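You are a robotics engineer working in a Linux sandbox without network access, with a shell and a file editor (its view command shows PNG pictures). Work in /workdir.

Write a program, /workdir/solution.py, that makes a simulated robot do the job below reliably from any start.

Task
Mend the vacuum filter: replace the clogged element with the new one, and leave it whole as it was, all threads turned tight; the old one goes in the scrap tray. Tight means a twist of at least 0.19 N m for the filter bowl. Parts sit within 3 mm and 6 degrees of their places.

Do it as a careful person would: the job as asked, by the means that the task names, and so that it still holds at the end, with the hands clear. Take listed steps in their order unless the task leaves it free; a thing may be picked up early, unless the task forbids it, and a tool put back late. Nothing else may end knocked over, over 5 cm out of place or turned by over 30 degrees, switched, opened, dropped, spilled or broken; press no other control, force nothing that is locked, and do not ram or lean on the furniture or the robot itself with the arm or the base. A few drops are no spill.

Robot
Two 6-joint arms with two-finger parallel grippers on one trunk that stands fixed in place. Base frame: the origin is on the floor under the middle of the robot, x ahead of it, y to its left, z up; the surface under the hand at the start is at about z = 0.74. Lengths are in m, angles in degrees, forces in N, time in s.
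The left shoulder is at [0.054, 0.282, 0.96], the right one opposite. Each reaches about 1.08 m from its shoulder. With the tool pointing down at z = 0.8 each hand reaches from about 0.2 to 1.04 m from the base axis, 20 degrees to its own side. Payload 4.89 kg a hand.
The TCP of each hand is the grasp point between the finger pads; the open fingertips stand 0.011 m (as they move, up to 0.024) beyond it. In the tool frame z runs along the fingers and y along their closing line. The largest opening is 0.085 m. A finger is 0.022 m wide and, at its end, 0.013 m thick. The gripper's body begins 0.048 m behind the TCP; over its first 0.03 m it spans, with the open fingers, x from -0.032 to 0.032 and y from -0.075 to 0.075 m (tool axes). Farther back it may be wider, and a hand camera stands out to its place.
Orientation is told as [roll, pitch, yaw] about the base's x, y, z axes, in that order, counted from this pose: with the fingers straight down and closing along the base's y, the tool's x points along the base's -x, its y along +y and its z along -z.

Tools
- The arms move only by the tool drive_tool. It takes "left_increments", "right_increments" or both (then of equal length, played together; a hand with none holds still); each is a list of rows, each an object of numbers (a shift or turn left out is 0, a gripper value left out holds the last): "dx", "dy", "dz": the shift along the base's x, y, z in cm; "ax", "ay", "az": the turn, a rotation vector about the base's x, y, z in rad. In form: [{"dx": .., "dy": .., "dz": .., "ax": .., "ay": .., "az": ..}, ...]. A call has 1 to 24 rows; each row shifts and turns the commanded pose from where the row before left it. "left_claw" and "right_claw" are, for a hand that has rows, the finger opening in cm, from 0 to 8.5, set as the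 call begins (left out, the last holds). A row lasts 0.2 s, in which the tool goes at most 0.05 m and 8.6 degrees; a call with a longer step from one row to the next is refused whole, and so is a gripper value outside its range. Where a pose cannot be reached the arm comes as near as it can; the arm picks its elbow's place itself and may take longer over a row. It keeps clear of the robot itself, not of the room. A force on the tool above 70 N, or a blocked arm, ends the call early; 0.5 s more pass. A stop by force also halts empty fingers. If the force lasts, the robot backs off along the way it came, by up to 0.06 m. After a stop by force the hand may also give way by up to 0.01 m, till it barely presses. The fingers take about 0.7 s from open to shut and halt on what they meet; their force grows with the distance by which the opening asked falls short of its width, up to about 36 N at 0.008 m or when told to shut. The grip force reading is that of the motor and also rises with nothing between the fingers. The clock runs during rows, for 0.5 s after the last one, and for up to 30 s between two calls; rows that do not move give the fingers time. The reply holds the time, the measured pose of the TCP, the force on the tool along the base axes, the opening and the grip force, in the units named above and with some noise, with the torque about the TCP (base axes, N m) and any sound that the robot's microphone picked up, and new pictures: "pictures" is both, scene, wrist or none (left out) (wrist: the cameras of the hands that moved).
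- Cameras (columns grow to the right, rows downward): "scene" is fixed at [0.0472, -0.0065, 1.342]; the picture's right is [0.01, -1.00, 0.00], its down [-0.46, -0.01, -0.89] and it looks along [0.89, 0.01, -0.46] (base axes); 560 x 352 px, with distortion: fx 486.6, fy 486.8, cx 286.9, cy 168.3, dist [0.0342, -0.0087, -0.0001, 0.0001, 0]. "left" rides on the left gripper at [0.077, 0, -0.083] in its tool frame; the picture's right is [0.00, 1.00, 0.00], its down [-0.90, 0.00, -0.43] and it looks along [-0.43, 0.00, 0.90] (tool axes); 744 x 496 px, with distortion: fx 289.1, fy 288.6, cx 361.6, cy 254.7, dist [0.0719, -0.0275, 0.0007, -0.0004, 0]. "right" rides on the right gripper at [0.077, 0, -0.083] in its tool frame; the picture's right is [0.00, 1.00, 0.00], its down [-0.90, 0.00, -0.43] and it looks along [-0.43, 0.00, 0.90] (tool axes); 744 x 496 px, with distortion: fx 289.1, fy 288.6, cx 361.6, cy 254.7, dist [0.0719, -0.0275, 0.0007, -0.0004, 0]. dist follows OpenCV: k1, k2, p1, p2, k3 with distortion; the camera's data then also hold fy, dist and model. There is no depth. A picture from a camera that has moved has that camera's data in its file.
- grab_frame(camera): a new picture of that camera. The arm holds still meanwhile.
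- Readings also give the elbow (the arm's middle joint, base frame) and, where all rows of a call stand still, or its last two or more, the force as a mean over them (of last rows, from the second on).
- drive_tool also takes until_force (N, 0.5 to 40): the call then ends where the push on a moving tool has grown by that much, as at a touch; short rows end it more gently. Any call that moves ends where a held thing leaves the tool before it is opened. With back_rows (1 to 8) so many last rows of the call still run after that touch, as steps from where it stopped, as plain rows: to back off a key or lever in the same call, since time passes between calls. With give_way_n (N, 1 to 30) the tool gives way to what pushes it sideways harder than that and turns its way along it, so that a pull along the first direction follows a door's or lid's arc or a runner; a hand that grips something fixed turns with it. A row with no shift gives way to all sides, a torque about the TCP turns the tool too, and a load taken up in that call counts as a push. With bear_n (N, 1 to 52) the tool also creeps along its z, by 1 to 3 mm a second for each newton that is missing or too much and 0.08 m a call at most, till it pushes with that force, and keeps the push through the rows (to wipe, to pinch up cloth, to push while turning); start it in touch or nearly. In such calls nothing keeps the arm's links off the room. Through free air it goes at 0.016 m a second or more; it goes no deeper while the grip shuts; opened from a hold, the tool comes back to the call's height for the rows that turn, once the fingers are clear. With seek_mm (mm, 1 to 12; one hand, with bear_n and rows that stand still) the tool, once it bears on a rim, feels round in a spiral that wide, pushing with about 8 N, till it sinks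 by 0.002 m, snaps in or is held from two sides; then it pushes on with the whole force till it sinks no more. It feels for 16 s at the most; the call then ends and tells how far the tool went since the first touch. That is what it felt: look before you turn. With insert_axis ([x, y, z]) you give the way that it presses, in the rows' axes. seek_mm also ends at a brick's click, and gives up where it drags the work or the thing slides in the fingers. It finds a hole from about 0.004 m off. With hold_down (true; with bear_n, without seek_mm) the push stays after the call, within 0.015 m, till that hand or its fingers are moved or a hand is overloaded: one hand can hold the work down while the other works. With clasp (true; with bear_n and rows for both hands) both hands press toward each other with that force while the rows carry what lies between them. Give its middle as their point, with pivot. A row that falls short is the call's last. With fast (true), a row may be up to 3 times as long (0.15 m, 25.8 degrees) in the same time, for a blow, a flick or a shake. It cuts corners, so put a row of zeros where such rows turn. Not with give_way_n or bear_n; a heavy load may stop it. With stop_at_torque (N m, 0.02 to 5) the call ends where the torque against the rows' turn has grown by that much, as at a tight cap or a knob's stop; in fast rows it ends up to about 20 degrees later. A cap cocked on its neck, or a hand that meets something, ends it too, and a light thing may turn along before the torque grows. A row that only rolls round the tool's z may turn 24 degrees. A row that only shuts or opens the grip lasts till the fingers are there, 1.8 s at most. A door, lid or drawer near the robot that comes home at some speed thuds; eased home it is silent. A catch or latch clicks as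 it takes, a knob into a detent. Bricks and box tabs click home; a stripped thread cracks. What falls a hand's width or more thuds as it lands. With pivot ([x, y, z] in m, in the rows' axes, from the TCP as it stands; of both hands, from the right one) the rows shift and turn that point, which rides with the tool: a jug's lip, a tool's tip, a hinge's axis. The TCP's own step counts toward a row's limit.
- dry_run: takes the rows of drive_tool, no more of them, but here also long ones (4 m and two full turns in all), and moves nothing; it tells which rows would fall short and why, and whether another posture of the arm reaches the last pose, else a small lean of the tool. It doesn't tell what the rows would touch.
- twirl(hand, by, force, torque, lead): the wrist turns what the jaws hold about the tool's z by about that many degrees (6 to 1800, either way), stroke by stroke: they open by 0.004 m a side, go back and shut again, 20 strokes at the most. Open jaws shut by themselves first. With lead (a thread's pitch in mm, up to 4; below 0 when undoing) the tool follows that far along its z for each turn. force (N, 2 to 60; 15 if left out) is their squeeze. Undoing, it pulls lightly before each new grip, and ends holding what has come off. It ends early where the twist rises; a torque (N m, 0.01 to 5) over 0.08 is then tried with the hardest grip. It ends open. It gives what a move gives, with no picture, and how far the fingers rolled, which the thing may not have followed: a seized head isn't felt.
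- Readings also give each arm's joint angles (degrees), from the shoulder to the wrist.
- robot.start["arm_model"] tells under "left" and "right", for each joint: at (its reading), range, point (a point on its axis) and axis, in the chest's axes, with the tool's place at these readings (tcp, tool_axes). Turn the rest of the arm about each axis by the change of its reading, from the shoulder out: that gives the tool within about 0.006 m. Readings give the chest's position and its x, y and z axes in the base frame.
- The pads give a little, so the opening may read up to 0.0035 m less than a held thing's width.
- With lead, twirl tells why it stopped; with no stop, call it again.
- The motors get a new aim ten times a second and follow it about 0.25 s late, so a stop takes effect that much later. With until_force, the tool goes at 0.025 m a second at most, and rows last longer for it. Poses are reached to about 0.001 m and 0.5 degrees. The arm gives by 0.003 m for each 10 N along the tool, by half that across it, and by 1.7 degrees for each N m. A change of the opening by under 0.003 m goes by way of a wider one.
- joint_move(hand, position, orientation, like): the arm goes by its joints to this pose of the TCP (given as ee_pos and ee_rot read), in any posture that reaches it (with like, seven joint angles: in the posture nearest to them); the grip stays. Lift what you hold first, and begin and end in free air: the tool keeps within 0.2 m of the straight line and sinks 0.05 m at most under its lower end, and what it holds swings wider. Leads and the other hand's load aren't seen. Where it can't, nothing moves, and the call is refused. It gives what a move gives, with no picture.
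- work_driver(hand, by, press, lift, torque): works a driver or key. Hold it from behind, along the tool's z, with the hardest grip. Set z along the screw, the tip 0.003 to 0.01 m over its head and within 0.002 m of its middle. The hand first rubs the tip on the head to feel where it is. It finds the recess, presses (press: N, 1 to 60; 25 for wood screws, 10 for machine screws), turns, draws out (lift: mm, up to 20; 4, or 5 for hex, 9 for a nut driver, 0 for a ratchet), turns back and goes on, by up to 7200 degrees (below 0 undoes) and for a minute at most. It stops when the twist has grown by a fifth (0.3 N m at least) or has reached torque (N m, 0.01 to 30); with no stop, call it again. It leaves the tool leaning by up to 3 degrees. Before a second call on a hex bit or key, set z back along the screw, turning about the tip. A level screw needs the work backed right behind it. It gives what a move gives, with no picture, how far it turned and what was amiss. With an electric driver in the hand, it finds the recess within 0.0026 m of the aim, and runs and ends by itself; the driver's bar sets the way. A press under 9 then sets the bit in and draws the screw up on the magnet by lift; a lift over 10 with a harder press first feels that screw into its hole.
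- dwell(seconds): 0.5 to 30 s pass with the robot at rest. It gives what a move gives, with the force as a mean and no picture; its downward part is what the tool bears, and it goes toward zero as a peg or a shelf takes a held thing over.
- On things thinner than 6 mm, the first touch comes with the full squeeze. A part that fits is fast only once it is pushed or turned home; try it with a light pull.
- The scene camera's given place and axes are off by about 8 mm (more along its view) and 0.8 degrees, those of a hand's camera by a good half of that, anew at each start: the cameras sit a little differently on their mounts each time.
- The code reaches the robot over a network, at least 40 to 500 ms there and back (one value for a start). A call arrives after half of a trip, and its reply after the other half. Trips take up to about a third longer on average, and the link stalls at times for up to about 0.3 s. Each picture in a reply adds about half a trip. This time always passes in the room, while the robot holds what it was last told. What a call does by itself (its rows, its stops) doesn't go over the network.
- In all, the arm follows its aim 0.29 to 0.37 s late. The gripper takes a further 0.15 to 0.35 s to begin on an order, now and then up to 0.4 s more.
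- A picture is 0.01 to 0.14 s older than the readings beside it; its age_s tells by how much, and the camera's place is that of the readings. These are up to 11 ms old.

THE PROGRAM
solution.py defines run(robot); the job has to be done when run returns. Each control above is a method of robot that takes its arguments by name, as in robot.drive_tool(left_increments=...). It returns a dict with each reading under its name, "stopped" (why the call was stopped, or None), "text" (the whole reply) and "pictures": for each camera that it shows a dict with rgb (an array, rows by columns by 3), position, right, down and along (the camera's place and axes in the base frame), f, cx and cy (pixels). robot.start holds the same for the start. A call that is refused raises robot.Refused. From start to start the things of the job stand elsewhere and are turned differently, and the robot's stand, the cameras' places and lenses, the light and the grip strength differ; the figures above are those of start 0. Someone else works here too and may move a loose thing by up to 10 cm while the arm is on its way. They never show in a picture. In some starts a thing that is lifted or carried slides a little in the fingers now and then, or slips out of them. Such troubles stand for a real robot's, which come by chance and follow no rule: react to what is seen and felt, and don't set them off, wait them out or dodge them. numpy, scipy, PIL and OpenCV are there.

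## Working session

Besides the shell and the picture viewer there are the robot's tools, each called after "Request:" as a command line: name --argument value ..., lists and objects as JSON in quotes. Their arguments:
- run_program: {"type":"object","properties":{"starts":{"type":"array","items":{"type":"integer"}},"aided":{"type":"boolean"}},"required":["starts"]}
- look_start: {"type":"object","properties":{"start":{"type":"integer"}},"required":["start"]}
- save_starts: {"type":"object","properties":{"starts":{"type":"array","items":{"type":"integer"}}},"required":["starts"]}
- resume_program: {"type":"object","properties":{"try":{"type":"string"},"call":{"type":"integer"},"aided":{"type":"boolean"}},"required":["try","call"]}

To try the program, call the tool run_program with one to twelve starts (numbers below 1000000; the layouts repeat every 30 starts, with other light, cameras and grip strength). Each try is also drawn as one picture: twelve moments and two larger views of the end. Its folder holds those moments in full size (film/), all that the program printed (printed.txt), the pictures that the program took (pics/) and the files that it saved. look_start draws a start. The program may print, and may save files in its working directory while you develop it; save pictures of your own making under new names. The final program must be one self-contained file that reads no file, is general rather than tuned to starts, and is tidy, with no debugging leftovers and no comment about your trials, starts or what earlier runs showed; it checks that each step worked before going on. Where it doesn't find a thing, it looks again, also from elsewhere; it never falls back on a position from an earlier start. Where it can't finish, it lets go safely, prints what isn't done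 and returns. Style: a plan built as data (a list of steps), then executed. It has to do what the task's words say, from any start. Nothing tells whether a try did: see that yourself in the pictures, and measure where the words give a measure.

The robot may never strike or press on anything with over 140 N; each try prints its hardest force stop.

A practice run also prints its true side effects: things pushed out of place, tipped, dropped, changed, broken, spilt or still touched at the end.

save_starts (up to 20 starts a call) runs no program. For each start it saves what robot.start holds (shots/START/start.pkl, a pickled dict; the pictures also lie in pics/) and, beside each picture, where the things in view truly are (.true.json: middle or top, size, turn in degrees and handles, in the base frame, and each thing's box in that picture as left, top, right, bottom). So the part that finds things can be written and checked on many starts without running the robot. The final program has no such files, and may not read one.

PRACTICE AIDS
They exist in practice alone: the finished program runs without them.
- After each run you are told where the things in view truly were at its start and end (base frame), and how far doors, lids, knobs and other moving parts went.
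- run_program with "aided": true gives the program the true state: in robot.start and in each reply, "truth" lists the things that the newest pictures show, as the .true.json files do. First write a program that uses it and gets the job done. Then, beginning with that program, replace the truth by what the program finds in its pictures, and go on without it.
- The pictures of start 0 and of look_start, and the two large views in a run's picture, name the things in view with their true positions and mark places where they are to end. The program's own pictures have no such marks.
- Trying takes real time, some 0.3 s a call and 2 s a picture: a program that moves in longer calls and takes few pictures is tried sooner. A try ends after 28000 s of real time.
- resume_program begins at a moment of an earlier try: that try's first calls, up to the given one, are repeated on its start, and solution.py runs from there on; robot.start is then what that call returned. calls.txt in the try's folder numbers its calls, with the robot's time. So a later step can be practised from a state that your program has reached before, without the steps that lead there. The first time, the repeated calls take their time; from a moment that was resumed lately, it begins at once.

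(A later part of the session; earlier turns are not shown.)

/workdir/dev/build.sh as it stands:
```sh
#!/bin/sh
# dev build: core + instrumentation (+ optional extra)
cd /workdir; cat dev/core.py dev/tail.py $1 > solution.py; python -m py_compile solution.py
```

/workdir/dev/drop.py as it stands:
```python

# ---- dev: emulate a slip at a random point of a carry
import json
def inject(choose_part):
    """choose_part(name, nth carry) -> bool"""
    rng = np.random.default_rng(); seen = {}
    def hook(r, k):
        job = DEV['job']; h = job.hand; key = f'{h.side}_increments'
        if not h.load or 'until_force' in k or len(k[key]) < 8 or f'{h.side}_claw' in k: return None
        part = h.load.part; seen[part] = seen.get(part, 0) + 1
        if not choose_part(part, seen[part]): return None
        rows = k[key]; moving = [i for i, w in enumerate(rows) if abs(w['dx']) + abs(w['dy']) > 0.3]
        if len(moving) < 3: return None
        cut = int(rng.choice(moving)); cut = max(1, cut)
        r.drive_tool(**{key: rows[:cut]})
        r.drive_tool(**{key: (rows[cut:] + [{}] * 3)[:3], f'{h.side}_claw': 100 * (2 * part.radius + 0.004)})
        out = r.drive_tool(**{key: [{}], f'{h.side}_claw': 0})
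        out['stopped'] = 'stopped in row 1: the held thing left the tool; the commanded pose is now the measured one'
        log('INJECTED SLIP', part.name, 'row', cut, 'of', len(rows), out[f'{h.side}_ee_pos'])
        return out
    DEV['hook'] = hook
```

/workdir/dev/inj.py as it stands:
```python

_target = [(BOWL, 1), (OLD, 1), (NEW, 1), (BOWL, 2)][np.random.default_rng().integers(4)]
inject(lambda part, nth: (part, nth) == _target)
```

```bash
cd /workdir; sed -n 780,1110p dev/core.py
```

```text
            views.append(self.hand.look())
            site, fit = find_site(FILTER_MARKS, views, [0.65, 0, 0], 0.5)
            if fit > 0.2:
                return np.r_[site[:2], bearing(site) + wrap(2 * (site[2] - bearing(site))) / 2]
        raise Trouble("the filter was not found")

    def find_tray_and_leaflet(self, views):
        site = self.scene.filter
        for across in (-0.1, 0.1, -0.3, 0.3):
            stance = self.hand.stance(to_world(site, [[0, across, HIGH - BENCH]])[0], site[2])
            while self.hand.spare_reach(stance) < 0.01 and apart(stance, LOOKOUTS[0]) > 0.03:
                stance[:2] += 0.02 * unit(LOOKOUTS[0] - stance[:2])
            self.travel(stance)
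            views.append(self.hand.look())
            if across > 0:
                tray, tray_fit = find_site(TRAY_MARKS, views, site, 0.45)
                leaflet, leaflet_fit = find_site(LEAFLET_MARKS, views, site, 0.45)
                if tray_fit > 0.5 and leaflet_fit > 0.2:
                    return tray, leaflet
        raise Trouble("the tray or the leaflet was not found")

    def survey(self):
        """Find the filter, the tray and the leaflet from above, and calibrate the camera."""
        scene, views = self.scene, []
        scene.leaflet = None
        for self.hand in self.hands[::-1]:
            self.park()
        scene.filter = self.find_filter(views)
        scene.tray, scene.leaflet = self.find_tray_and_leaflet(views)
        scene.poses = {part: resting(part, scene.seat) for part in (BOWL, OLD)}
        scene.note(views)
        self.calibrate(views)
        scene.note(views)
        self.last_place = dict.fromkeys((BOWL, OLD, NEW), scene.seat)
        for pose in self.leads_in(NEW, views)[:1]:
            scene.poses[NEW] = pose
        self.surveyed = True

    def leads_in(self, part, views):
        """Poses in wide views that may be the part's, the likeliest first."""
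        spots = self.scene.vacant(part, self.scene.suspects(views))
        found = likely_poses(part, views, flat_poses(part, spots), 12) if len(spots) else []
        return [pose for pose, fit in found if fit > 0.3]

    def leads(self, part):
        """Where to look closely for a part: where it was, then wherever wider and wider looks suggest."""
        scene, tried = self.scene, []
        if part in scene.poses:
            yield scene.poses[part]
            del scene.poses[part]
        for middle in [np.r_[self.last_place[part][:2], BENCH], *to_world(scene.filter, SWEEP)]:
            self.take_hand_for(middle)
            try:
                views = self.look_at(middle, 0.3, (-45, 45))
            except OutOfReach:
                continue
            scene.note(views)
            for lead in [*self.leads_in(part, views)[:6], resting(part, scene.seat)]:
                if all(apart(lead, other) > 0.015 for other in tried):
                    tried.append(lead)
                    yield lead

    def inspect(self, part, lead, bound_for):
        """The part's pose from a close look round a lead, or None if it is not there."""
        scene = self.scene
        spots = scene.vacant(part, scene.ground(lead[:3] + block((-0.02, 0.02), (-0.02, 0.02), (0, 0), spacing=0.005)))
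        if not len(spots):
            return None
        self.take_hand_for(lead, bound_for)
        views = self.look_at(lead[:3], 0.07 + part.height / 2, (-45, 45))
        scene.note(views)
        pose, fit = measure(part, views, spots)
        return pose if fit > 0.36 and (part is BOWL or has_colour(part, pose, views)) else None

    def locate(self, part, bound_for):
        """Measure a part's pose afresh, with the hand that can take it to where it is bound."""
        for lead in self.leads(part):
            with suppress(OutOfReach):
                pose = self.inspect(part, lead, bound_for)
                if pose is not None and apart(pose, lead) > 0.015:
                    pose = self.inspect(part, pose, bound_for)
                if pose is not None:
                    self.scene.poses[part], self.last_place[part] = pose, pose[:3]
                    return pose
        raise Trouble(f"{part.name} was not found")

    # ---- checking

    def is_surveyed(self):
        return self.surveyed

    def on_filter(self, pose):
        return apart(pose, self.scene.filter) < 0.008 and tilt(pose) < 12

    def is_at(self, part, place):
        """Look whether a part is at its place."""
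        scene = self.scene
        pose = self.locate(part, scene.tray if place == TRAY else scene.filter)
        lift = pose[2] - resting(part, scene.ground(pose[:3]), pose[3:])[2]
        in_tray = covers(scene.tray, TRAY_HALF, pose, -part.radius)
        if place == TRAY:
            return in_tray and lift < 0.01
        if place == ASIDE:
            return apart(pose, scene.filter) > 0.085 and tilt(pose) < 6 and lift < 0.004 and not in_tray
        return self.on_filter(pose) and lift < 0.005 + (THREAD_LENGTH + 0.004 if part is BOWL else 0.0)

    def is_tight(self):
        return self.twist >= TIGHT and self.is_at(BOWL, SEAT)

    def is_clear(self):
        return all(hand.position[2] > HIGH - 0.02 and hand.gap > 0.08 for hand in self.hands)

    # ---- picking and putting

    def grasps(self, part, pose, righting):
        """Options for gripping a part; with righting, those that let it be pitched upright come first."""
        if abs(pose[5]) > 0.998:
            yaws = [(self.scene.filter[2] + swing, abs(swing) / 120) for swing in range(-90, 91, 15)]
        else:
            turns = [(0, 0), (180, 0)] + [(90, 4), (-90, 4)] * bool(abs(pose[5]) < 0.2)
            yaws = [(bearing(pose[3:]) + turn + skew, cost + abs(skew) / 8)
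                    for (turn, cost), skew in product(turns, (0, -8, 8))]
        options = []
        for (yaw, cost), pitch in product(yaws, (0, -12, 12, -24, 24)):
            load = gripped(part, pose, np.r_[pose[:3], yaw, pitch, 0])
            upward = resting_pitch(load)[1]
            point = pose[:3] + upward * (part.grip_height - part.height / 2) * pose[3:]
            along = tool_axes(yaw, pitch)[:, 2]
            lowest = point[2] + fingertip(load.width) * along[2] - 0.011 * math.hypot(*along[:2])
            point += along / along[2] * max(0.0, self.scene.ground(pose[:3])[2] + 0.005 - lowest)
            stance = self.hand.stance(point, yaw, pitch)
            cost += abs(pitch) / 10 + 8 * righting * (1 - (upward if part is BOWL else abs(upward)))
            cost += 7 * sum(apart(pose, where) < 0.02 and abs(wrap(2 * (yaw - way))) < 50 for where, way in self.misses)
            options += [(cost + tightness, [raised(stance, 0.08), stance], min(load.width + slack, Hand.WIDE))
                        for slack, tightness in ((0.022, 0), (0.011, 1))]
        return options

    def pick(self, part, righting):
        """Grip a part where a last look from above finds it, and ease it up."""
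        hand, pose = self.hand, self.scene.poses[part]
        (_, stance), opening = self.choose(self.grasps(part, pose, righting), part)
        self.travel(stance, opening)
        now, fit = climb(likeness(part, [hand.look()], 0.0013, 32), pose, [0.002, 0.002, 0, 0, 0, 0])
        self.misses.append((pose, stance[3]))
        if fit < 0.2 or apart(now, pose) > 0.005:
            raise Trouble(f"{part.name} is no longer seen where it was")
        shift = (now - pose) / 3
        pose, stance = pose + shift, stance + shift
        if hand.ease_to(stance, 5):
            raise Trouble(f"a finger met something on the way down to {part.name}")
        load = gripped(part, pose, np.r_[(hand.position + stance[:3]) / 2, stance[3:]])
        hand.shut_on(part, load.width)
        if hand.drive(raised(stance, 0.015), until_force=10):
            raise Trouble(f"{part.name} does not come free")
        self.misses.pop()
        self.take_up(load)

    def take_up(self, load):
        scene, self.hand.load = self.scene, load
        pose = scene.poses.pop(load.part)
        if apart(pose, scene.filter) > 0.05:
            scene.bare |= over_part(load.part, pose, scene.cells, 0.012)

    def spots_at(self, place, part):
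        if place == ASIDE:
            return self.scene.free_spots(part)
        if place == TRAY:
            offsets = lattice([-0.02, 0, 0.02], [-0.025, 0, 0.025], [TRAY_FLOOR])
            return zip(20 * apart(offsets, [0, 0]), to_world(self.scene.tray, offsets))
        return [(0.0, self.scene.seat + THREAD_LENGTH * UP * (part is BOWL))]

    def put(self, place):
        """Carry the load to a place, lower it till it touches and let go."""
        hand, scene, (part, width, middle, axis) = self.hand, self.scene, self.hand.load
        pitch = hand.aim[4] if place == TRAY else resting_pitch(hand.load)[0]
        self.rise()
        if place != SEAT:
            scene.note([hand.look()])
        options = []
        for (cost, spot), swing in product(self.spots_at(place, part), range(-150, 151, 30)):
            yaw = scene.filter[2] + swing
            axes = tool_axes(yaw, pitch)
            stance = hand.stance(resting(part, spot, axes @ axis)[:3] - axes @ middle, yaw, pitch)
            cost += abs(swing) / 200 + abs(stance[3] - hand.aim[3]) / 300
            options.append((cost, [raised(stance, 0.06), stance], width + Hand.RELEASE))
        (_, stance), _ = self.choose(options)
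        self.travel(stance)
        if not hand.ease_to(raised(stance, -0.02), 4):
            raise Trouble(f"{part.name} met nothing where it should have touched down")
        if place == SEAT:
            hand.drive(*[hand.aim] * 8, insert_axis=[0, 0, -1], bear_n=8)
            if hand.position[2] > stance[2] + 0.004:
                hand.drive(*[hand.aim] * 8, insert_axis=[0, 0, -1], bear_n=10, seek_mm=5)
        axes = tool_axes(*stance[3:])
        scene.poses[part] = np.r_[stance[:3] + axes @ middle, axes @ axis]
        hand.let_go()
        self.rise()

    def bring(self, part, place):
        """Take a part toward its place; one that has toppled is stood up on the bench before it is seated."""
        pose = self.scene.poses[part]
        if part is BOWL and self.on_filter(pose):
            self.unscrew()
        else:
            self.pick(part, righting=place != TRAY)
        try:
            self.put(ASIDE if place == SEAT and tilt(pose) > 6 else place)
        finally:
            self.last_place[part] = self.hand.position

    # ---- turning the bowl

    def grip_bowl(self, swing, again):
        """Grip the bowl on its neck, from above or again after a stroke, with the hand swung from the front."""
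        hand = self.hand
        stance = hand.stance(self.scene.seat + (BOWL.grip_height + THREAD_LENGTH) * UP, self.scene.filter[2] + swing)
        if again:
            hand.let_go()
            hand.drive(stance)
        else:
            self.travel(stance, Hand.WIDE)
            if hand.ease_to(stance, 5):
                raise Trouble("a finger met something on the way down to the bowl")
        hand.shut_on(BOWL, 2 * BOWL.radius)
        return stance

    def unscrew(self):
        """Undo the bowl by half turns till a light pull lifts it; ends holding it."""
        self.twist = 0.0
        for stroke in range(12):
            stance = self.grip_bowl(-90, again=stroke > 0) + [0, 0, THREAD_PITCH / 2, 180, 0, 0]
            self.hand.drive(stance)
            if not self.hand.drive(raised(stance, 0.012), until_force=6):
                self.thread = max(self.thread, 180.0 * stroke)
                return self.take_up(gripped(BOWL, resting(BOWL, stance[:3] - BOWL.grip_height * UP), stance))
        raise Trouble("the bowl does not come off")

    def twist_home(self):
        """Turn the gripped bowl on in small steps till it resists enough; gives the twist then felt."""
        twists = [0.0, 0.0]
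        while len(twists) < 25 and np.mean(twists[-3:]) < TIGHT and twists[-1] < 1.5 * TIGHT:
            self.hand.drive(self.hand.aim - [0, 0, 0, 1.2, 0, 0])
            twists.append(self.hand.reading("moment")[2])
        return max(np.mean(twists[-3:]), twists[-1] if twists[-1] >= 1.5 * TIGHT else 0.0)

    def screw_on(self):
        """Run the bowl down by half turns under a light push, then twist it tight."""
        hand, turned, twist = self.hand, 0.0, 0.0
        if not self.on_filter(self.scene.poses[BOWL]):
            raise Trouble("the bowl is not on its neck")
        for stroke in range(12):
            stance = self.grip_bowl(90, again=stroke > 0)
            if hand.drive(stance - [0, 0, 0, 180, 0, 0], bear_n=5, stop_at_torque=0.15):
                twist = self.twist_home()
            turned += stance[3] - hand.aim[3]
            if twist >= TIGHT:
                break
        else:
            raise Trouble("the bowl turns without getting tight")
        if turned < self.thread - 200:
            raise Trouble("the bowl jammed before it was home")
        hand.let_go()
        self.rise()
        self.twist, self.scene.poses[BOWL] = twist, resting(BOWL, self.scene.seat)

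    def make_safe(self):
        """After trouble: stand what is held on the bench, open the fingers and go up."""
        if self.hand.load:
            try:
                return self.put(ASIDE)
            except Trouble:
                if self.hand.load:
                    self.hand.drive(np.r_[self.hand.aim[:2], BENCH, self.hand.aim[3:]], until_force=4)
        self.hand.let_go()
        self.rise()


# ---------------------------------------------------------------- the plan

# A step's action is repeated till its check passes. Trouble may undo earlier steps, so the plan
# then goes back by the step's setback and checks them again.
Step = namedtuple("Step", "goal check action details setback")
PLAN = [
    Step("find the filter, the tray and the leaflet", Job.is_surveyed, Job.survey, (), 0),
    Step("unscrew the bowl and stand it aside", Job.is_at, Job.bring, (BOWL, ASIDE), 0),
    Step("put the clogged element in the scrap tray", Job.is_at, Job.bring, (OLD, TRAY), 1),
    Step("seat the new element", Job.is_at, Job.bring, (NEW, SEAT), 2),
    Step("put the bowl back on its neck", Job.is_at, Job.bring, (BOWL, SEAT), 3),
    Step("screw the bowl tight", Job.is_tight, Job.screw_on, (), 4),
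    Step("see that the clogged element is still in the tray", Job.is_at, Job.bring, (OLD, TRAY), 0),
    Step("take the hands away", Job.is_clear, Job.park, (), 0),
]
MOST_ACTIONS, MOST_TROUBLES = 36, 12


def quietly(action, troubles):
    try:
        action()
    except troubles as trouble:
        print(f"Trouble while getting clear: {trouble}.")


def run(robot):
    job, troubles = Job(robot), (Trouble, robot.Refused)
    number = actions = mishaps = 0
    while number < len(PLAN) and actions < MOST_ACTIONS:
        step = PLAN[number]
        try:
            if step.check(job, *step.details):
                number += 1
            else:
                actions += 1
                step.action(job, *step.details)
        except troubles as trouble:
            print(f"Trouble while trying to {step.goal}: {trouble}.")
            quietly(job.make_safe, troubles)
            mishaps += 1
            if mishaps == MOST_TROUBLES:
                break
            number -= step.setback
    if number < len(PLAN):
        quietly(job.park, troubles)
        print("Not done: " + "; ".join(step.goal for step in PLAN[number:]) + ".")
    else:
        print(f"Done: the new element is in, the old one in the tray, the bowl tight at {job.twist:.2f} N m.")
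```

```bash
cd /workdir; sh dev/build.sh "dev/drop.py dev/inj.py"; ls runs | tail -15; awk 'length>120 {print FILENAME": "FNR": "length}' dev/core.py; grep -vE "VIEW|find_site|has_colour|likely_poses [012]\." runs/019_start0/log.txt | tail -30 | cut -c1-260
```

```text
018_start4
018_start6
018_start7
019_start0
019_start12
019_start15
019_start18
019_start19
019_start3
019_start35
019_start36
019_start37
019_start42
019_start6
019_start7
dev/core.py: 393: 122
dev/core.py: 522: 121
dev/core.py: 585: 121
dev/core.py: 593: 124
      TEXT ['stopped in row 22 (right hand): the torque grew by the amount asked; the commanded pose is now the measured one']
  332 r t=662.7 n=1  p=[0.7676, -0.0597, 0.8285] r=[0.0, 0.3, -119.4] F=[0.8, 0.3, -0.1] M=[0.0, -0.07, 0.19] gap=0.0529
  333 r t=663.8 n=1  p=[0.7676, -0.0597, 0.8285] r=[0.1, 0.2, -120.6] F=[0.1, -0.5, 0.0] M=[-0.02, 0.0, 0.24] gap=0.0529
  334 r t=664.9 n=1  p=[0.7676, -0.0597, 0.8285] r=[0.1, 0.3, -121.7] F=[0.5, 1.1, -0.7] M=[-0.03, 0.01, 0.25] gap=0.0529
  335 r t=666.0 n=1  p=[0.7676, -0.0597, 0.8285] r=[0.1, 0.3, -122.7] F=[0.2, -0.5, 0.1] M=[0.02, -0.02, 0.28] gap=0.0529
  336 r t=667.0 n=1  p=[0.7677, -0.0597, 0.8285] r=[0.1, 0.3, -124.2] F=[0.3, 0.5, 0.4] M=[-0.02, 0.04, 0.26] gap=0.0529
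  337 r t=668.1 n=1  p=[0.7676, -0.0597, 0.8285] r=[0.1, 0.3, -125.3] F=[3.6, 0.1, -1.2] M=[0.03, 0.05, 0.25] gap=0.0529
  338 r t=669.2 n=1  p=[0.7676, -0.0597, 0.8285] r=[0.1, 0.2, -126.3] F=[3.4, 0.9, 0.4] M=[-0.03, 0.06, 0.28] gap=0.0529
  339 r t=670.3 n=1  p=[0.7677, -0.0597, 0.8285] r=[-0.1, 0.3, -127.7] F=[1.1, -0.3, 0.4] M=[-0.07, -0.02, 0.34] gap=0.0529
  340 r t=671.4 n=1  p=[0.7677, -0.0597, 0.8285] r=[0.1, 0.4, -128.6] F=[3.3, 0.8, 0.7] M=[0.0, -0.01, 0.37] gap=0.0529
  341 r t=672.8 n=1 {'right_claw': 7.19} p=[0.7665, -0.0595, 0.8289] r=[0.0, 0.3, -129.3] F=[-0.7, -0.2, 1.2] M=[0.0, 0.04, 0.01] gap=0.072
  342 r t=674.1 n=2  p=[0.7675, -0.059, 0.9004] r=[0.1, 0.4, -129.4] F=[-0.2, 1.2, 0.2] M=[-0.03, 0.04, -0.03] gap=0.072
==== CHECK screw the bowl tight
   * choose 0.2s (28, [0.767, -0.06, 0.922, 0.163, 0.0], 0.085, 'awk', np.float64(0.0))
  344 r t=677.3 n=8 {'right_claw': 8.5} p=[0.7678, -0.0585, 0.9227] r=[0.3, 0.0, -89.3] F=[1.0, 0.1, 0.4] M=[-0.01, -0.01, 0.01] gap=0.0847
  346 r t=681.5 n=14 {'right_claw': 8.5} p=[0.7667, -0.06, 0.9207] r=[0.0, -0.1, 1.0] F=[0.3, 0.3, 0.4] M=[0.0, 0.0, -0.02] gap=0.0847
   * measure 1.7s ('the bowl', [0.7678, -0.0602, 0.817], [0.0, 0.0, 1.0], 'tilt', 0, 'fit', 0.58, 'TRUE', ([0.629, -0.158, 0.775], 'tilt', 0, 'yaw', 138.0))
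   * is_at 8.3s ('the bowl', 'seat', True)
==== CHECK see that the clogged element is still in the tray
  348 r t=688.9 n=21 {'right_claw': 8.5} p=[0.4185, -0.4491, 1.1001] r=[0.0, -0.1, 1.0] F=[0.6, 0.4, -0.9] M=[0.01, -0.01, 0.0] gap=0.0847
   * choose 0.2s (28, [0.905, 0.136, 0.866, -90.313, 0.0], 0.085, 'awk', np.float64(0.0))
  350 l t=694.8 n=23 {'left_claw': 8.5} p=[0.9069, 0.1395, 0.8661] r=[-0.4, 0.2, -0.1] F=[-0.1, 0.1, 0.4] M=[0.0, -0.03, -0.02] gap=0.0846
  352 l t=699.0 n=14 {'left_claw': 8.5} p=[0.9046, 0.1384, 0.8657] r=[-0.5, 0.1, -90.3] F=[0.1, 0.2, 0.0] M=[-0.05, 0.02, -0.01] gap=0.0846
   * measure 1.1s ('the clogged element', [0.905, 0.1351, 0.77], [0.0, 0.0, 1.0], 'tilt', 0, 'fit', 0.73, 'TRUE', ([0.905, 0.134, 0.77], 'tilt', 0, 'yaw', -135.0))
   * is_at 10.6s ('the clogged element', 'tray', True)
==== CHECK take the hands away
  354 l t=706.2 n=23 {'left_claw': 8.5} p=[0.4156, 0.4504, 1.0995] r=[-0.5, 0.1, 0.1] F=[0.0, 0.4, 0.2] M=[0.0, 0.02, 0.01] gap=0.0846
==== CHECK take the hands away
PRINT Done: the new element is in, the old one in the tray, the bowl tight at 0.33 N m.
cpu 63.89406896199999
```

Request:
run_program --starts '[12,42,72,64,65,66,69,70,71,73,74,76]' --aided true

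```text
start 12: the program ran to its end; ended at 468 s after 259 calls; force stops 0; side effects: none; picture: runs/020_start12/film.png
truly, at the start (base frame, m): new element middle [0.418, -0.319, 0.766], turned 177.0 degrees; filter bowl middle [0.385, -0.05, 0.817], turned -90.0 degrees; clogged element middle [0.385, -0.05, 0.808], turned -90.0 degrees; scrap top [0.365, 0.185, 0.744], turned -90.0 degrees; white sensor block middle [0.615, -0.37, 0.749], turned 12.0 degrees; filter leaflet middle [0.574, 0.014, 0.873], turned -95.0 degrees; wet pulp pot middle [0.415, -0.39, 0.756], turned -103.0 degrees; paint brush middle [0.805, -0.47, 0.748], turned -110.0 degrees; scrap tray middle [0.365, 0.185, 0.757], turned -90.0 degrees
truly, at the end (base frame, m): new element middle [0.385, -0.05, 0.808], turned 177.0 degrees; filter bowl middle [0.385, -0.05, 0.817], turned 6.0 degrees; clogged element middle [0.37, 0.132, 0.77], turned -91.0 degrees; scrap top [0.365, 0.185, 0.744], turned -90.0 degrees; wet pulp pot middle [0.415, -0.39, 0.756], turned -103.0 degrees; white sensor block middle [0.615, -0.37, 0.749], turned 12.0 degrees; scrap tray middle [0.365, 0.185, 0.757], turned -90.0 degrees
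Trouble while trying to put the clogged element in the scrap tray: the clogged element slipped out of the fingers.
Done: the new element is in, the old one in the tray, the bowl tight at 0.32 N m.

start 42: the program ran to its end; ended at 583 s after 340 calls; force stops 0; side effects: none; picture: runs/020_start42/film.png
truly, at the start (base frame, m): new element middle [0.418, -0.319, 0.766], turned 177.0 degrees; filter bowl middle [0.385, -0.05, 0.817], turned -90.0 degrees; clogged element middle [0.385, -0.05, 0.808], turned -90.0 degrees; scrap top [0.365, 0.185, 0.744], turned -90.0 degrees; filter leaflet middle [0.574, 0.014, 0.873], turned -95.0 degrees; white sensor block middle [0.615, -0.37, 0.749], turned 12.0 degrees; paint brush middle [0.805, -0.47, 0.748], turned -110.0 degrees; wet pulp pot middle [0.415, -0.39, 0.756], turned -103.0 degrees; scrap tray middle [0.365, 0.185, 0.757], turned -90.0 degrees
truly, at the end (base frame, m): new element middle [0.385, -0.05, 0.808], turned -161.0 degrees; filter bowl middle [0.385, -0.05, 0.817], turned -31.0 degrees; clogged element middle [0.364, 0.19, 0.77], turned -90.0 degrees; scrap top [0.365, 0.185, 0.744], turned -90.0 degrees; wet pulp pot middle [0.415, -0.39, 0.756], turned -103.0 degrees; white sensor block middle [0.615, -0.37, 0.749], turned 12.0 degrees; scrap tray middle [0.365, 0.185, 0.757], turned -90.0 degrees
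Trouble while trying to unscrew the bowl and stand it aside: the bowl slipped out of the fingers.
Done: the new element is in, the old one in the tray, the bowl tight at 0.31 N m.

start 72: the program ran to its end; ended at 590 s after 325 calls; force stops 0; side effects: none; picture: runs/020_start72/film.png
truly, at the start (base frame, m): new element middle [0.418, -0.318, 0.766], turned 177.0 degrees; filter bowl middle [0.385, -0.05, 0.817], turned -90.0 degrees; clogged element middle [0.385, -0.05, 0.808], turned -90.0 degrees; scrap top [0.365, 0.185, 0.744], turned -90.0 degrees; filter leaflet middle [0.574, 0.015, 0.873], turned -95.0 degrees; white sensor block middle [0.615, -0.37, 0.749], turned 12.0 degrees; paint brush middle [0.805, -0.47, 0.748], turned -110.0 degrees; scrap tray middle [0.365, 0.185, 0.757], turned -90.0 degrees; wet pulp pot middle [0.415, -0.39, 0.756], turned -103.0 degrees
truly, at the end (base frame, m): new element middle [0.385, -0.05, 0.808], turned 176.0 degrees; filter bowl middle [0.385, -0.05, 0.817], turned 5.0 degrees; clogged element middle [0.372, 0.188, 0.77], turned -148.0 degrees; scrap top [0.365, 0.185, 0.744], turned -90.0 degrees; wet pulp pot middle [0.415, -0.39, 0.756], turned -103.0 degrees; white sensor block middle [0.615, -0.37, 0.749], turned 12.0 degrees; scrap tray middle [0.365, 0.185, 0.757], turned -90.0 degrees
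Trouble while trying to put the clogged element in the scrap tray: the clogged element slipped out of the fingers.
Trouble while trying to put the clogged element in the scrap tray: the fingers closed to 0.000 m, which is not on the clogged element.
Done: the new element is in, the old one in the tray, the bowl tight at 0.31 N m.

start 64: the program ran to its end; ended at 537 s after 295 calls; force stops 0; side effects: none; picture: runs/020_start64/film.png
truly, at the start (base frame, m): new element middle [0.285, -0.22, 0.766], turned 157.0 degrees; filter bowl middle [0.385, 0.0, 0.817], turned -90.0 degrees; clogged element middle [0.385, 0.0, 0.808], turned -90.0 degrees; scrap top [0.365, 0.235, 0.744], turned -90.0 degrees; white sensor block middle [0.615, -0.32, 0.749], turned 12.0 degrees; filter leaflet middle [0.567, -0.023, 0.873], turned -95.0 degrees; wet pulp pot middle [0.415, -0.34, 0.756], turned -103.0 degrees; paint brush middle [0.805, -0.42, 0.748], turned -110.0 degrees; scrap tray middle [0.365, 0.235, 0.757], turned -90.0 degrees
truly, at the end (base frame, m): new element middle [0.385, 0.0, 0.808], turned 158.0 degrees; filter bowl middle [0.385, 0.0, 0.817], turned -173.0 degrees; clogged element middle [0.362, 0.237, 0.77], turned -89.0 degrees; scrap top [0.365, 0.235, 0.744], turned -90.0 degrees; wet pulp pot middle [0.415, -0.34, 0.756], turned -103.0 degrees; scrap tray middle [0.365, 0.235, 0.757], turned -90.0 degrees; white sensor block middle [0.615, -0.32, 0.749], turned 12.0 degrees
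Trouble while trying to put the bowl back on its neck: the bowl slipped out of the fingers.
Done: the new element is in, the old one in the tray, the bowl tight at 0.32 N m.

start 65: the program ran to its end; ended at 1435 s after 705 calls; force stops 0; side effects: vf bowl on the floor; picture: runs/020_start65/film.png
truly, at the start (base frame, m): new element middle [0.512, -0.146, 0.766], turned 146.0 degrees; filter bowl middle [0.385, -0.1, 0.817], turned -90.0 degrees; clogged element middle [0.385, -0.1, 0.808], turned -90.0 degrees; scrap top [0.365, 0.135, 0.744], turned -90.0 degrees; filter leaflet middle [0.701, -0.101, 0.873], turned -97.0 degrees; white sensor block middle [0.615, -0.42, 0.749], turned 12.0 degrees; wet pulp pot middle [0.415, -0.44, 0.756], turned -103.0 degrees; scrap tray middle [0.365, 0.135, 0.757], turned -90.0 degrees
truly, at the end (base frame, m): new element middle [0.385, -0.1, 0.808], turned 146.0 degrees; clogged element middle [0.363, 0.138, 0.77], turned -89.0 degrees; scrap top [0.365, 0.135, 0.744], turned -90.0 degrees; scrap tray middle [0.365, 0.135, 0.757], turned -90.0 degrees; filter leaflet middle [0.701, -0.101, 0.873], turned -97.0 degrees
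Trouble while trying to put the bowl back on its neck: the bowl slipped out of the fingers.
Trouble while trying to unscrew the bowl and stand it aside: the bowl was not found.
Trouble while trying to unscrew the bowl and stand it aside: the bowl was not found.
Trouble while trying to unscrew the bowl and stand it aside: the bowl was not found.

start 66: the program ran to its end; ended at 531 s after 313 calls; force stops 0; side effects: none; picture: runs/020_start66/film.png
truly, at the start (base frame, m): new element middle [0.397, 0.014, 0.766], turned -93.0 degrees; filter bowl middle [0.435, -0.1, 0.817], turned -90.0 degrees; clogged element middle [0.435, -0.1, 0.808], turned -90.0 degrees; scrap top [0.415, 0.135, 0.744], turned -90.0 degrees; wet pulp pot middle [0.465, -0.44, 0.756], turned -103.0 degrees; white sensor block middle [0.665, -0.42, 0.749], turned 12.0 degrees; scrap tray middle [0.415, 0.135, 0.757], turned -90.0 degrees; filter leaflet middle [0.681, -0.014, 0.873], turned -101.0 degrees
truly, at the end (base frame, m): new element middle [0.397, 0.014, 0.766], turned -93.0 degrees; filter bowl middle [0.435, -0.1, 0.817], turned -90.0 degrees; clogged element middle [0.435, -0.1, 0.808], turned -90.0 degrees; scrap top [0.415, 0.135, 0.744], turned -90.0 degrees; wet pulp pot middle [0.465, -0.44, 0.756], turned -103.0 degrees; white sensor block middle [0.665, -0.42, 0.749], turned 12.0 degrees
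Trouble while trying to unscrew the bowl and stand it aside: the bowl does not come free.
Trouble while trying to unscrew the bowl and stand it aside: the bowl does not come free.
Trouble while trying to unscrew the bowl and stand it aside: the bowl does not come free.
Trouble while trying to unscrew the bowl and stand it aside: the bowl does not come free.
Trouble while trying to unscrew the bowl and stand it aside: the bowl does not come free.
Trouble while trying to unscrew the bowl and stand it aside: the bowl does not come free.
Trouble while trying to unscrew the bowl and stand it aside: the bowl does not come free.
Trouble while trying to unscrew the bowl and stand it aside: the bowl does not come free.
Trouble while trying to unscrew the bowl and stand it aside: the bowl does not come free.
Trouble while trying to unscrew the bowl and stand it aside: the bowl does not come free.
Trouble while trying to unscrew the bowl and stand it aside: the bowl does not come free.
Trouble while trying to unscrew the bowl and stand it aside: the bowl does not come free.
Not done: unscrew the bowl and stand it aside; put the clogged element in the scrap tray; seat the new element; put the bowl back on its neck; screw the bowl tight; see that the clogged element is still in the tray; take the hands away.

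start 69: the program ran to its end; ended at 504 s after 288 calls; force stops 0; side effects: none; picture: runs/020_start69/film.png
truly, at the start (base frame, m): new element middle [0.324, -0.184, 0.766], turned -127.0 degrees; filter bowl middle [0.435, -0.05, 0.817], turned -90.0 degrees; clogged element middle [0.435, -0.05, 0.808], turned -90.0 degrees; scrap top [0.415, 0.185, 0.744], turned -90.0 degrees; white sensor block middle [0.665, -0.37, 0.749], turned 12.0 degrees; filter leaflet middle [0.66, 0.022, 0.873], turned -104.0 degrees; scrap tray middle [0.415, 0.185, 0.757], turned -90.0 degrees; wet pulp pot middle [0.465, -0.39, 0.756], turned -103.0 degrees
truly, at the end (base frame, m): new element middle [0.435, -0.05, 0.808], turned -128.0 degrees; filter bowl middle [0.435, -0.05, 0.817], turned -125.0 degrees; clogged element middle [0.415, 0.189, 0.77], turned -90.0 degrees; scrap top [0.415, 0.185, 0.744], turned -90.0 degrees; wet pulp pot middle [0.465, -0.39, 0.756], turned -103.0 degrees; white sensor block middle [0.665, -0.37, 0.749], turned 12.0 degrees; scrap tray middle [0.415, 0.185, 0.757], turned -90.0 degrees
Trouble while trying to put the bowl back on its neck: the bowl slipped out of the fingers.
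Done: the new element is in, the old one in the tray, the bowl tight at 0.31 N m.

start 70: the program ran to its end; ended at 521 s after 285 calls; force stops 0; side effects: none; picture: runs/020_start70/film.png
truly, at the start (base frame, m): new element middle [0.476, -0.199, 0.766], turned -93.0 degrees; filter bowl middle [0.435, -0.05, 0.817], turned -90.0 degrees; clogged element middle [0.435, -0.05, 0.808], turned -90.0 degrees; scrap top [0.415, 0.185, 0.744], turned -90.0 degrees; filter leaflet middle [0.719, 0.061, 0.873], turned -83.0 degrees; white sensor block middle [0.665, -0.37, 0.749], turned 12.0 degrees; wet pulp pot middle [0.465, -0.39, 0.756], turned -103.0 degrees; scrap tray middle [0.415, 0.185, 0.757], turned -90.0 degrees
truly, at the end (base frame, m): new element middle [0.435, -0.05, 0.808], turned -93.0 degrees; filter bowl middle [0.435, -0.05, 0.817], turned 54.0 degrees; clogged element middle [0.416, 0.184, 0.77], turned -81.0 degrees; scrap top [0.415, 0.185, 0.744], turned -90.0 degrees; wet pulp pot middle [0.465, -0.39, 0.756], turned -103.0 degrees; white sensor block middle [0.665, -0.37, 0.749], turned 12.0 degrees; scrap tray middle [0.415, 0.185, 0.757], turned -90.0 degrees
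Trouble while trying to unscrew the bowl and stand it aside: the bowl slipped out of the fingers.
Done: the new element is in, the old one in the tray, the bowl tight at 0.31 N m.

start 71: the program ran to its end; ended at 624 s after 317 calls; force stops 0; side effects: none; picture: runs/020_start71/film.png
truly, at the start (base frame, m): new element middle [0.462, -0.257, 0.766], turned -109.0 degrees; filter bowl middle [0.485, -0.1, 0.817], turned -90.0 degrees; clogged element middle [0.485, -0.1, 0.808], turned -90.0 degrees; scrap top [0.465, 0.135, 0.744], turned -90.0 degrees; wet pulp pot middle [0.515, -0.44, 0.756], turned -103.0 degrees; white sensor block middle [0.715, -0.42, 0.749], turned 12.0 degrees; filter leaflet middle [0.701, -0.042, 0.873], turned -82.0 degrees; scrap tray middle [0.465, 0.135, 0.757], turned -90.0 degrees
truly, at the end (base frame, m): new element middle [0.485, -0.1, 0.808], turned -106.0 degrees; filter bowl middle [0.485, -0.1, 0.817], turned 80.0 degrees; clogged element middle [0.467, 0.131, 0.77], turned -90.0 degrees; scrap top [0.465, 0.135, 0.744], turned -90.0 degrees; wet pulp pot middle [0.515, -0.44, 0.756], turned -103.0 degrees
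Trouble while trying to unscrew the bowl and stand it aside: the bowl slipped out of the fingers.
Trouble while trying to unscrew the bowl and stand it aside: the bowl slipped out of the fingers.
Done: the new element is in, the old one in the tray, the bowl tight at 0.32 N m.

start 73: the program ran to its end; ended at 955 s after 705 calls; force stops 0; side effects: vf bowl is still touched; picture: runs/020_start73/film.png
truly, at the start (base frame, m): new element middle [0.353, -0.219, 0.766], turned 97.0 degrees; filter bowl middle [0.385, 0.05, 0.817], turned -90.0 degrees; clogged element middle [0.385, 0.05, 0.808], turned -90.0 degrees; scrap top [0.365, 0.285, 0.744], turned -90.0 degrees; filter leaflet middle [0.58, 0.098, 0.873], turned -87.0 degrees; white sensor block middle [0.615, -0.27, 0.749], turned 12.0 degrees; wet pulp pot middle [0.415, -0.29, 0.756], turned -103.0 degrees; scrap tray middle [0.365, 0.285, 0.757], turned -90.0 degrees
truly, at the end (base frame, m): new element middle [0.342, -0.243, 0.766], turned 63.0 degrees; filter bowl middle [0.398, -0.091, 0.795], turned -92.0 degrees; clogged element middle [0.385, 0.05, 0.808], turned -90.0 degrees; scrap top [0.365, 0.285, 0.744], turned -90.0 degrees; wet pulp pot middle [0.415, -0.29, 0.756], turned -103.0 degrees; filter leaflet middle [0.58, 0.098, 0.873], turned -87.0 degrees; white sensor block middle [0.615, -0.27, 0.749], turned 12.0 degrees; scrap tray middle [0.365, 0.285, 0.757], turned -90.0 degrees
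Trouble while trying to unscrew the bowl and stand it aside: the bowl slipped out of the fingers.
Trouble while trying to unscrew the bowl and stand it aside: the bowl slipped out of the fingers.

start 74: the program ran to its end; ended at 780 s after 361 calls; force stops 0; side effects: none; picture: runs/020_start74/film.png
truly, at the start (base frame, m): new element middle [0.419, -0.226, 0.766], turned -153.0 degrees; filter bowl middle [0.385, 0.0, 0.817], turned -90.0 degrees; clogged element middle [0.385, 0.0, 0.808], turned -90.0 degrees; scrap top [0.365, 0.235, 0.744], turned -90.0 degrees; filter leaflet middle [0.646, -0.012, 0.873], turned -90.0 degrees; white sensor block middle [0.615, -0.32, 0.749], turned 12.0 degrees; wet pulp pot middle [0.415, -0.34, 0.756], turned -103.0 degrees; scrap tray middle [0.365, 0.235, 0.757], turned -90.0 degrees; paint brush middle [0.805, -0.42, 0.748], turned -110.0 degrees
truly, at the end (base frame, m): new element middle [0.385, 0.0, 0.808], turned -166.0 degrees; filter bowl middle [0.385, 0.0, 0.817], turned 2.0 degrees; clogged element middle [0.369, 0.238, 0.759], turned -90.0 degrees; scrap top [0.365, 0.236, 0.744], turned -90.0 degrees; wet pulp pot middle [0.415, -0.34, 0.756], turned -103.0 degrees; scrap tray middle [0.365, 0.236, 0.757], turned -90.0 degrees; white sensor block middle [0.615, -0.32, 0.749], turned 12.0 degrees
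Trouble while trying to put the clogged element in the scrap tray: the clogged element slipped out of the fingers.
Trouble while trying to put the clogged element in the scrap tray: the clogged element slipped out of the fingers.
Trouble while trying to put the clogged element in the scrap tray: the clogged element slipped out of the fingers.
Done: the new element is in, the old one in the tray, the bowl tight at 0.32 N m.

start 76: the program ran to its end; ended at 851 s after 515 calls; force stops 0; side effects: none; picture: runs/020_start76/film.png
truly, at the start (base frame, m): new element middle [0.903, -0.057, 0.766], turned 79.0 degrees; filter bowl middle [0.767, -0.06, 0.817], turned -135.0 degrees; clogged element middle [0.767, -0.06, 0.808], turned -135.0 degrees; scrap top [0.919, 0.12, 0.744], turned -135.0 degrees; wet pulp pot middle [0.548, -0.322, 0.756], turned -148.0 degrees
truly, at the end (base frame, m): new element middle [0.767, -0.06, 0.808], turned 80.0 degrees; filter bowl middle [0.767, -0.06, 0.817], turned 141.0 degrees; clogged element middle [0.894, 0.112, 0.77], turned -135.0 degrees; scrap top [0.919, 0.12, 0.744], turned -135.0 degrees; wet pulp pot middle [0.548, -0.322, 0.756], turned -148.0 degrees
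Trouble while trying to unscrew the bowl and stand it aside: the bowl is no longer seen where it was.
Trouble while trying to unscrew the bowl and stand it aside: the fingers closed to 0.047 m, which is not on the bowl.
Trouble while trying to unscrew the bowl and stand it aside: the fingers closed to 0.026 m, which is not on the bowl.
Trouble while trying to unscrew the bowl and stand it aside: the bowl does not come free.
Trouble while trying to unscrew the bowl and stand it aside: the bowl does not come free.
Trouble while trying to unscrew the bowl and stand it aside: the bowl does not come free.
Trouble while trying to unscrew the bowl and stand it aside: the fingers closed to 0.047 m, which is not on the bowl.
Trouble while trying to unscrew the bowl and stand it aside: the fingers closed to 0.048 m, which is not on the bowl.
Trouble while trying to unscrew the bowl and stand it aside: the bowl does not come free.
Trouble while trying to put the clogged element in the scrap tray: the clogged element slipped out of the fingers.
Done: the new element is in, the old one in the tray, the bowl tight at 0.32 N m.
```

```bash
cd /workdir; grep -vE "VIEW|has_colour" runs/020_start66/log.txt | head -70 | cut -c1-260
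```

```text
==== CHECK find the filter, the tray and the leaflet
  1 l t=1.1 n=1  p=[0.5476, 0.2241, 1.101] r=[-0.1, -0.1, 0.0] F=[-0.6, 0.1, 0.8] M=[0.01, 0.01, 0.01] gap=0.0852
  2 l t=4.2 n=11 {'left_claw': 8.5} p=[0.4198, 0.4492, 1.0968] r=[-0.2, 0.0, 0.0] F=[0.1, 0.4, 0.6] M=[-0.02, 0.01, 0.0] gap=0.0852
  3 r t=5.6 n=2  p=[0.5626, -0.3246, 1.1014] r=[0.0, -0.1, 0.0] F=[0.0, -0.3, -0.6] M=[0.01, 0.0, 0.01] gap=0.0854
  4 r t=8.3 n=9 {'right_claw': 8.5} p=[0.4193, -0.4498, 1.1005] r=[0.0, 0.0, 0.0] F=[0.4, -0.3, -0.2] M=[-0.02, -0.01, 0.0] gap=0.0854
  5 r t=12.0 n=14  p=[0.4501, -0.099, 1.1001] r=[0.0, 0.0, 0.0] F=[0.2, 0.3, -0.3] M=[-0.02, 0.02, 0.01] gap=0.0854
   * find_site 1.2s ('filter', [0.446, -0.1, 1.871], 0.72)
  7 r t=15.3 n=6  p=[0.4499, -0.1963, 1.0996] r=[-0.1, -0.1, 1.7] F=[0.1, -0.4, -0.5] M=[0.01, -0.01, -0.02] gap=0.0854
  9 r t=18.5 n=9  p=[0.445, 0.0029, 1.1001] r=[0.0, 0.1, 1.7] F=[0.5, 0.5, 0.0] M=[0.01, 0.0, 0.0] gap=0.0854
   * find_site 3.8s ('tray', [0.425, 0.14, -0.026], 0.94)
   * find_site 7.8s ('leaflet', [0.693, -0.016, -10.446], 1.0)
   * find_site 0.2s ('tray', [0.425, 0.14, -0.026], 0.94)
>> calibrate
   * choose 1.0s (28, [0.446, -0.1, 0.897, 86.871, 0.0], 0.085, 'awk', np.float64(0.0))
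  12 r t=25.6 n=13 {'right_claw': 8.5} p=[0.4466, -0.0981, 0.8973] r=[-0.2, 0.2, -83.0] F=[0.0, 0.3, 0.3] M=[0.02, -0.02, -0.01] gap=0.0854
  14 r t=28.9 n=9 {'right_claw': 8.5} p=[0.4462, -0.0985, 0.8978] r=[-0.2, 0.2, -28.4] F=[-0.1, 0.1, 0.6] M=[-0.03, -0.03, 0.0] gap=0.0854
  16 r t=32.3 n=10 {'right_claw': 8.5} p=[0.4463, -0.0983, 0.8975] r=[0.0, 0.1, 31.9] F=[0.9, 0.5, -0.5] M=[-0.01, -0.01, 0.0] gap=0.0854
  18 r t=35.6 n=9 {'right_claw': 8.5} p=[0.4464, -0.0983, 0.8976] r=[0.0, 0.1, 86.7] F=[0.6, -0.4, -0.2] M=[0.0, 0.0, -0.01] gap=0.0854
   * fit_mount 5.2s ([0.4352, -0.1, -0.138], [1.5, -7.8, -2.9, -2.5, 4.1, 3.9], ([0.435, -0.1, 0.808], 'tilt', 0, 'yaw', -90.0))
   * find_site 0.9s ('tray', [0.415, 0.137, -0.339], 0.94)
   * likely_poses 15.4s ('the new element', 83044, [([0.397, 0.014, 0.766], 0, 0.43), ([0.81, -0.572, 0.755], 90, 0.4), ([0.809, -0.583, 0.755], 90, 0.34), ([0.818, -0.58, 0.755], 90, 0.32), ([0.816, -0.577, 0.755], 90, 0.32), ([0.401, 0.035, 0.755], 90, 0.27)
==== CHECK find the filter, the tray and the leaflet
==== CHECK unscrew the bowl and stand it aside
   * choose 2.2s (28, [0.446, -0.1, 0.922, -45.138, 0.0], 0.085, 'awk', np.float64(0.0))
  21 r t=46.4 n=8 {'right_claw': 8.5} p=[0.4461, -0.0981, 0.9223] r=[-0.1, -0.1, 45.1] F=[-0.6, -0.1, 0.7] M=[0.01, 0.03, 0.04] gap=0.0854
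  23 r t=50.8 n=14 {'right_claw': 8.5} p=[0.4456, -0.0983, 0.9217] r=[-0.1, 0.0, -45.1] F=[0.2, 0.3, 0.0] M=[-0.05, 0.03, -0.01] gap=0.0854
   * find_site 0.8s ('tray', [0.418, 0.121, -0.059], 0.77)
   * likely_poses 2.1s ('the bowl', 936, [([0.448, -0.074, 0.81], 90, 0.21)])
   * likely_poses 1.8s ('the bowl', 1800, [([0.433, -0.087, 0.817], 30, 0.51)])
   * measure 5.5s ('the bowl', [0.4328, -0.0883, 0.8158], [-0.11, 0.4, 0.91], 'tilt', 24, 'fit', 0.41, 'TRUE', ([0.435, -0.1, 0.817], 'tilt', 0, 'yaw', -90.0))
   * choose 0.7s (28, [0.433, -0.088, 0.921, 44.862, 0.0], 0.085, 'awk', np.float64(0.0))
  26 r t=54.5 n=3 {'right_claw': 8.5} p=[0.4343, -0.0879, 0.919] r=[-0.2, 0.0, -45.1] F=[0.6, -0.2, 0.2] M=[0.0, 0.03, 0.03] gap=0.0854
  28 r t=58.8 n=14 {'right_claw': 8.5} p=[0.4317, -0.0876, 0.9208] r=[0.1, 0.1, 44.8] F=[0.1, -0.5, 0.2] M=[-0.01, -0.01, 0.0] gap=0.0854
   * find_site 0.2s ('tray', [0.415, 0.128, 5.369], 0.92)
   * likely_poses 0.4s ('the bowl', 1248, [([0.412, -0.1, 0.81], 90, 0.26)])
   * likely_poses 0.5s ('the bowl', 2400, [([0.429, -0.092, 0.818], 21, 0.61)])
   * measure 1.2s ('the bowl', [0.4308, -0.0936, 0.8173], [-0.19, 0.21, 0.96], 'tilt', 16, 'fit', 0.48, 'TRUE', ([0.435, -0.1, 0.817], 'tilt', 0, 'yaw', -90.0))
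   * is_at 23.0s ('the bowl', 'aside', False)
>> pick the bowl
   * choose 0.6s (60, [0.43, -0.092, 0.824, 131.471, 0.0], 0.079, 'awk', np.float64(0.0))
  31 r t=64.9 n=13 {'right_claw': 7.9} p=[0.4288, -0.0909, 0.8612] r=[0.3, 0.1, 131.6] F=[-0.3, -0.9, 0.0] M=[-0.01, 0.0, 0.04] gap=0.0791
  33 r t=66.7 n=1 {'until_force': 5} p=[0.4288, -0.0898, 0.8543] r=[0.3, 0.1, 131.5] F=[0.7, 1.1, -0.9] M=[-0.02, 0.02, 0.0] gap=0.0791
  34 r t=67.8 n=1 {'until_force': 5} p=[0.4288, -0.0898, 0.8486] r=[0.3, 0.1, 131.5] F=[1.0, 1.3, 0.0] M=[0.03, -0.01, 0.0] gap=0.0791
  35 r t=69.0 n=1 {'until_force': 5} p=[0.4295, -0.0904, 0.8419] r=[0.3, 0.1, 131.5] F=[0.5, -0.7, -0.2] M=[-0.01, -0.01, 0.0] gap=0.0791
  36 r t=70.2 n=1 {'until_force': 5} p=[0.4273, -0.09, 0.8349] r=[0.3, 0.1, 131.5] F=[0.7, 0.4, 0.4] M=[-0.04, -0.01, -0.01] gap=0.0791
  37 r t=71.3 n=1 {'until_force': 5} p=[0.4295, -0.0916, 0.8299] r=[0.3, 0.1, 131.5] F=[0.4, 0.2, -0.8] M=[0.02, -0.02, 0.01] gap=0.0791
  38 r t=72.5 n=1 {'until_force': 5} p=[0.4277, -0.0912, 0.8232] r=[0.3, 0.1, 131.5] F=[-0.2, 0.8, -0.2] M=[0.01, 0.02, 0.01] gap=0.0791
  39 r t=75.0 n=2 {'right_claw': 0.0} p=[0.4269, -0.0915, 0.8229] r=[0.3, 0.1, 131.5] F=[-2.4, -0.9, 0.9] M=[-0.3, 0.17, -0.01] gap=0.0529
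  40 r t=76.3 n=1 {'until_force': 10} p=[0.427, -0.0915, 0.823] r=[0.3, 0.0, 131.5] F=[-4.3, -2.3, -0.1] M=[0.0, 0.04, -0.03] gap=0.0529
      TEXT ['stopped in row 1 (right hand): TOUCH']
PRINT Trouble while trying to unscrew the bowl and stand it aside: the bowl does not come free.
>> make_safe
  41 r t=78.9 n=1 {'right_claw': 7.19} p=[0.427, -0.0915, 0.823] r=[0.3, 0.0, 131.5] F=[0.3, -0.8, 0.6] M=[0.01, 0.0, 0.02] gap=0.0716
  42 r t=80.5 n=3  p=[0.4295, -0.0938, 0.9055] r=[-0.3, 0.0, 131.4] F=[0.3, -0.6, 0.1] M=[0.02, 0.01, 0.0] gap=0.0716
==== CHECK unscrew the bowl and stand it aside
   * choose 0.2s (28, [0.431, -0.094, 0.922, -45.138, 0.0], 0.085, 'awk', np.float64(0.0))
  44 r t=84.7 n=13 {'right_claw': 8.5} p=[0.4334, -0.0939, 0.923] r=[-0.3, 0.0, 45.0] F=[-0.4, 0.1, -0.4] M=[0.02, -0.01, -0.01] gap=0.0851
  46 r t=89.0 n=14 {'right_claw': 8.5} p=[0.432, -0.094, 0.9246] r=[-0.2, -0.3, -45.1] F=[-0.4, -0.4, 0.4] M=[0.0, 0.0, -0.02] gap=0.0851
   * find_site 0.1s ('tray', [0.415, 0.129, 4.324], 0.83)
   * likely_poses 0.3s ('the bowl', 1248, [([0.411, -0.1, 0.81], 90, 0.22)])
   * likely_poses 1.1s ('the bowl', 2400, [([0.429, -0.11, 0.82], 23, 0.54)])
   * measure 1.7s ('the bowl', [0.4294, -0.0908, 0.8156], [-0.22, 0.4, 0.89], 'tilt', 27, 'fit', 0.4, 'TRUE', ([0.435, -0.1, 0.817], 'tilt', 0, 'yaw', -90.0))
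   * is_at 8.7s ('the bowl', 'aside', False)
>> pick the bowl
   * choose 0.6s (60, [0.428, -0.088, 0.822, -61.833, 0.0], 0.079, 'awk', np.float64(0.0))
  49 r t=93.6 n=6 {'right_claw': 7.9} p=[0.4264, -0.089, 0.8605] r=[-0.3, -0.3, -61.8] F=[-0.2, -0.4, 0.4] M=[-0.02, 0.02, -0.03] gap=0.0794
  51 r t=95.4 n=1 {'until_force': 5} p=[0.4286, -0.0888, 0.855] r=[-0.3, -0.3, -61.8] F=[0.1, 0.5, 0.2] M=[0.01, 0.0, 0.0] gap=0.0794
  52 r t=96.6 n=1 {'until_force': 5} p=[0.4291, -0.0877, 0.848] r=[-0.3, -0.3, -61.8] F=[-0.3, -0.3, -0.9] M=[0.01, -0.02, 0.02] gap=0.0794
  53 r t=97.8 n=1 {'until_force': 5} p=[0.4278, -0.0863, 0.842] r=[-0.3, 0.2, -61.6] F=[0.6, -0.3, 0.3] M=[0.0, 0.0, 0.02] gap=0.0794
  54 r t=99.0 n=1 {'until_force': 5} p=[0.4283, -0.0865, 0.8346] r=[-0.3, 0.2, -61.6] F=[-0.3, -0.6, -0.1] M=[0.02, -0.01, 0.0] gap=0.0794
```

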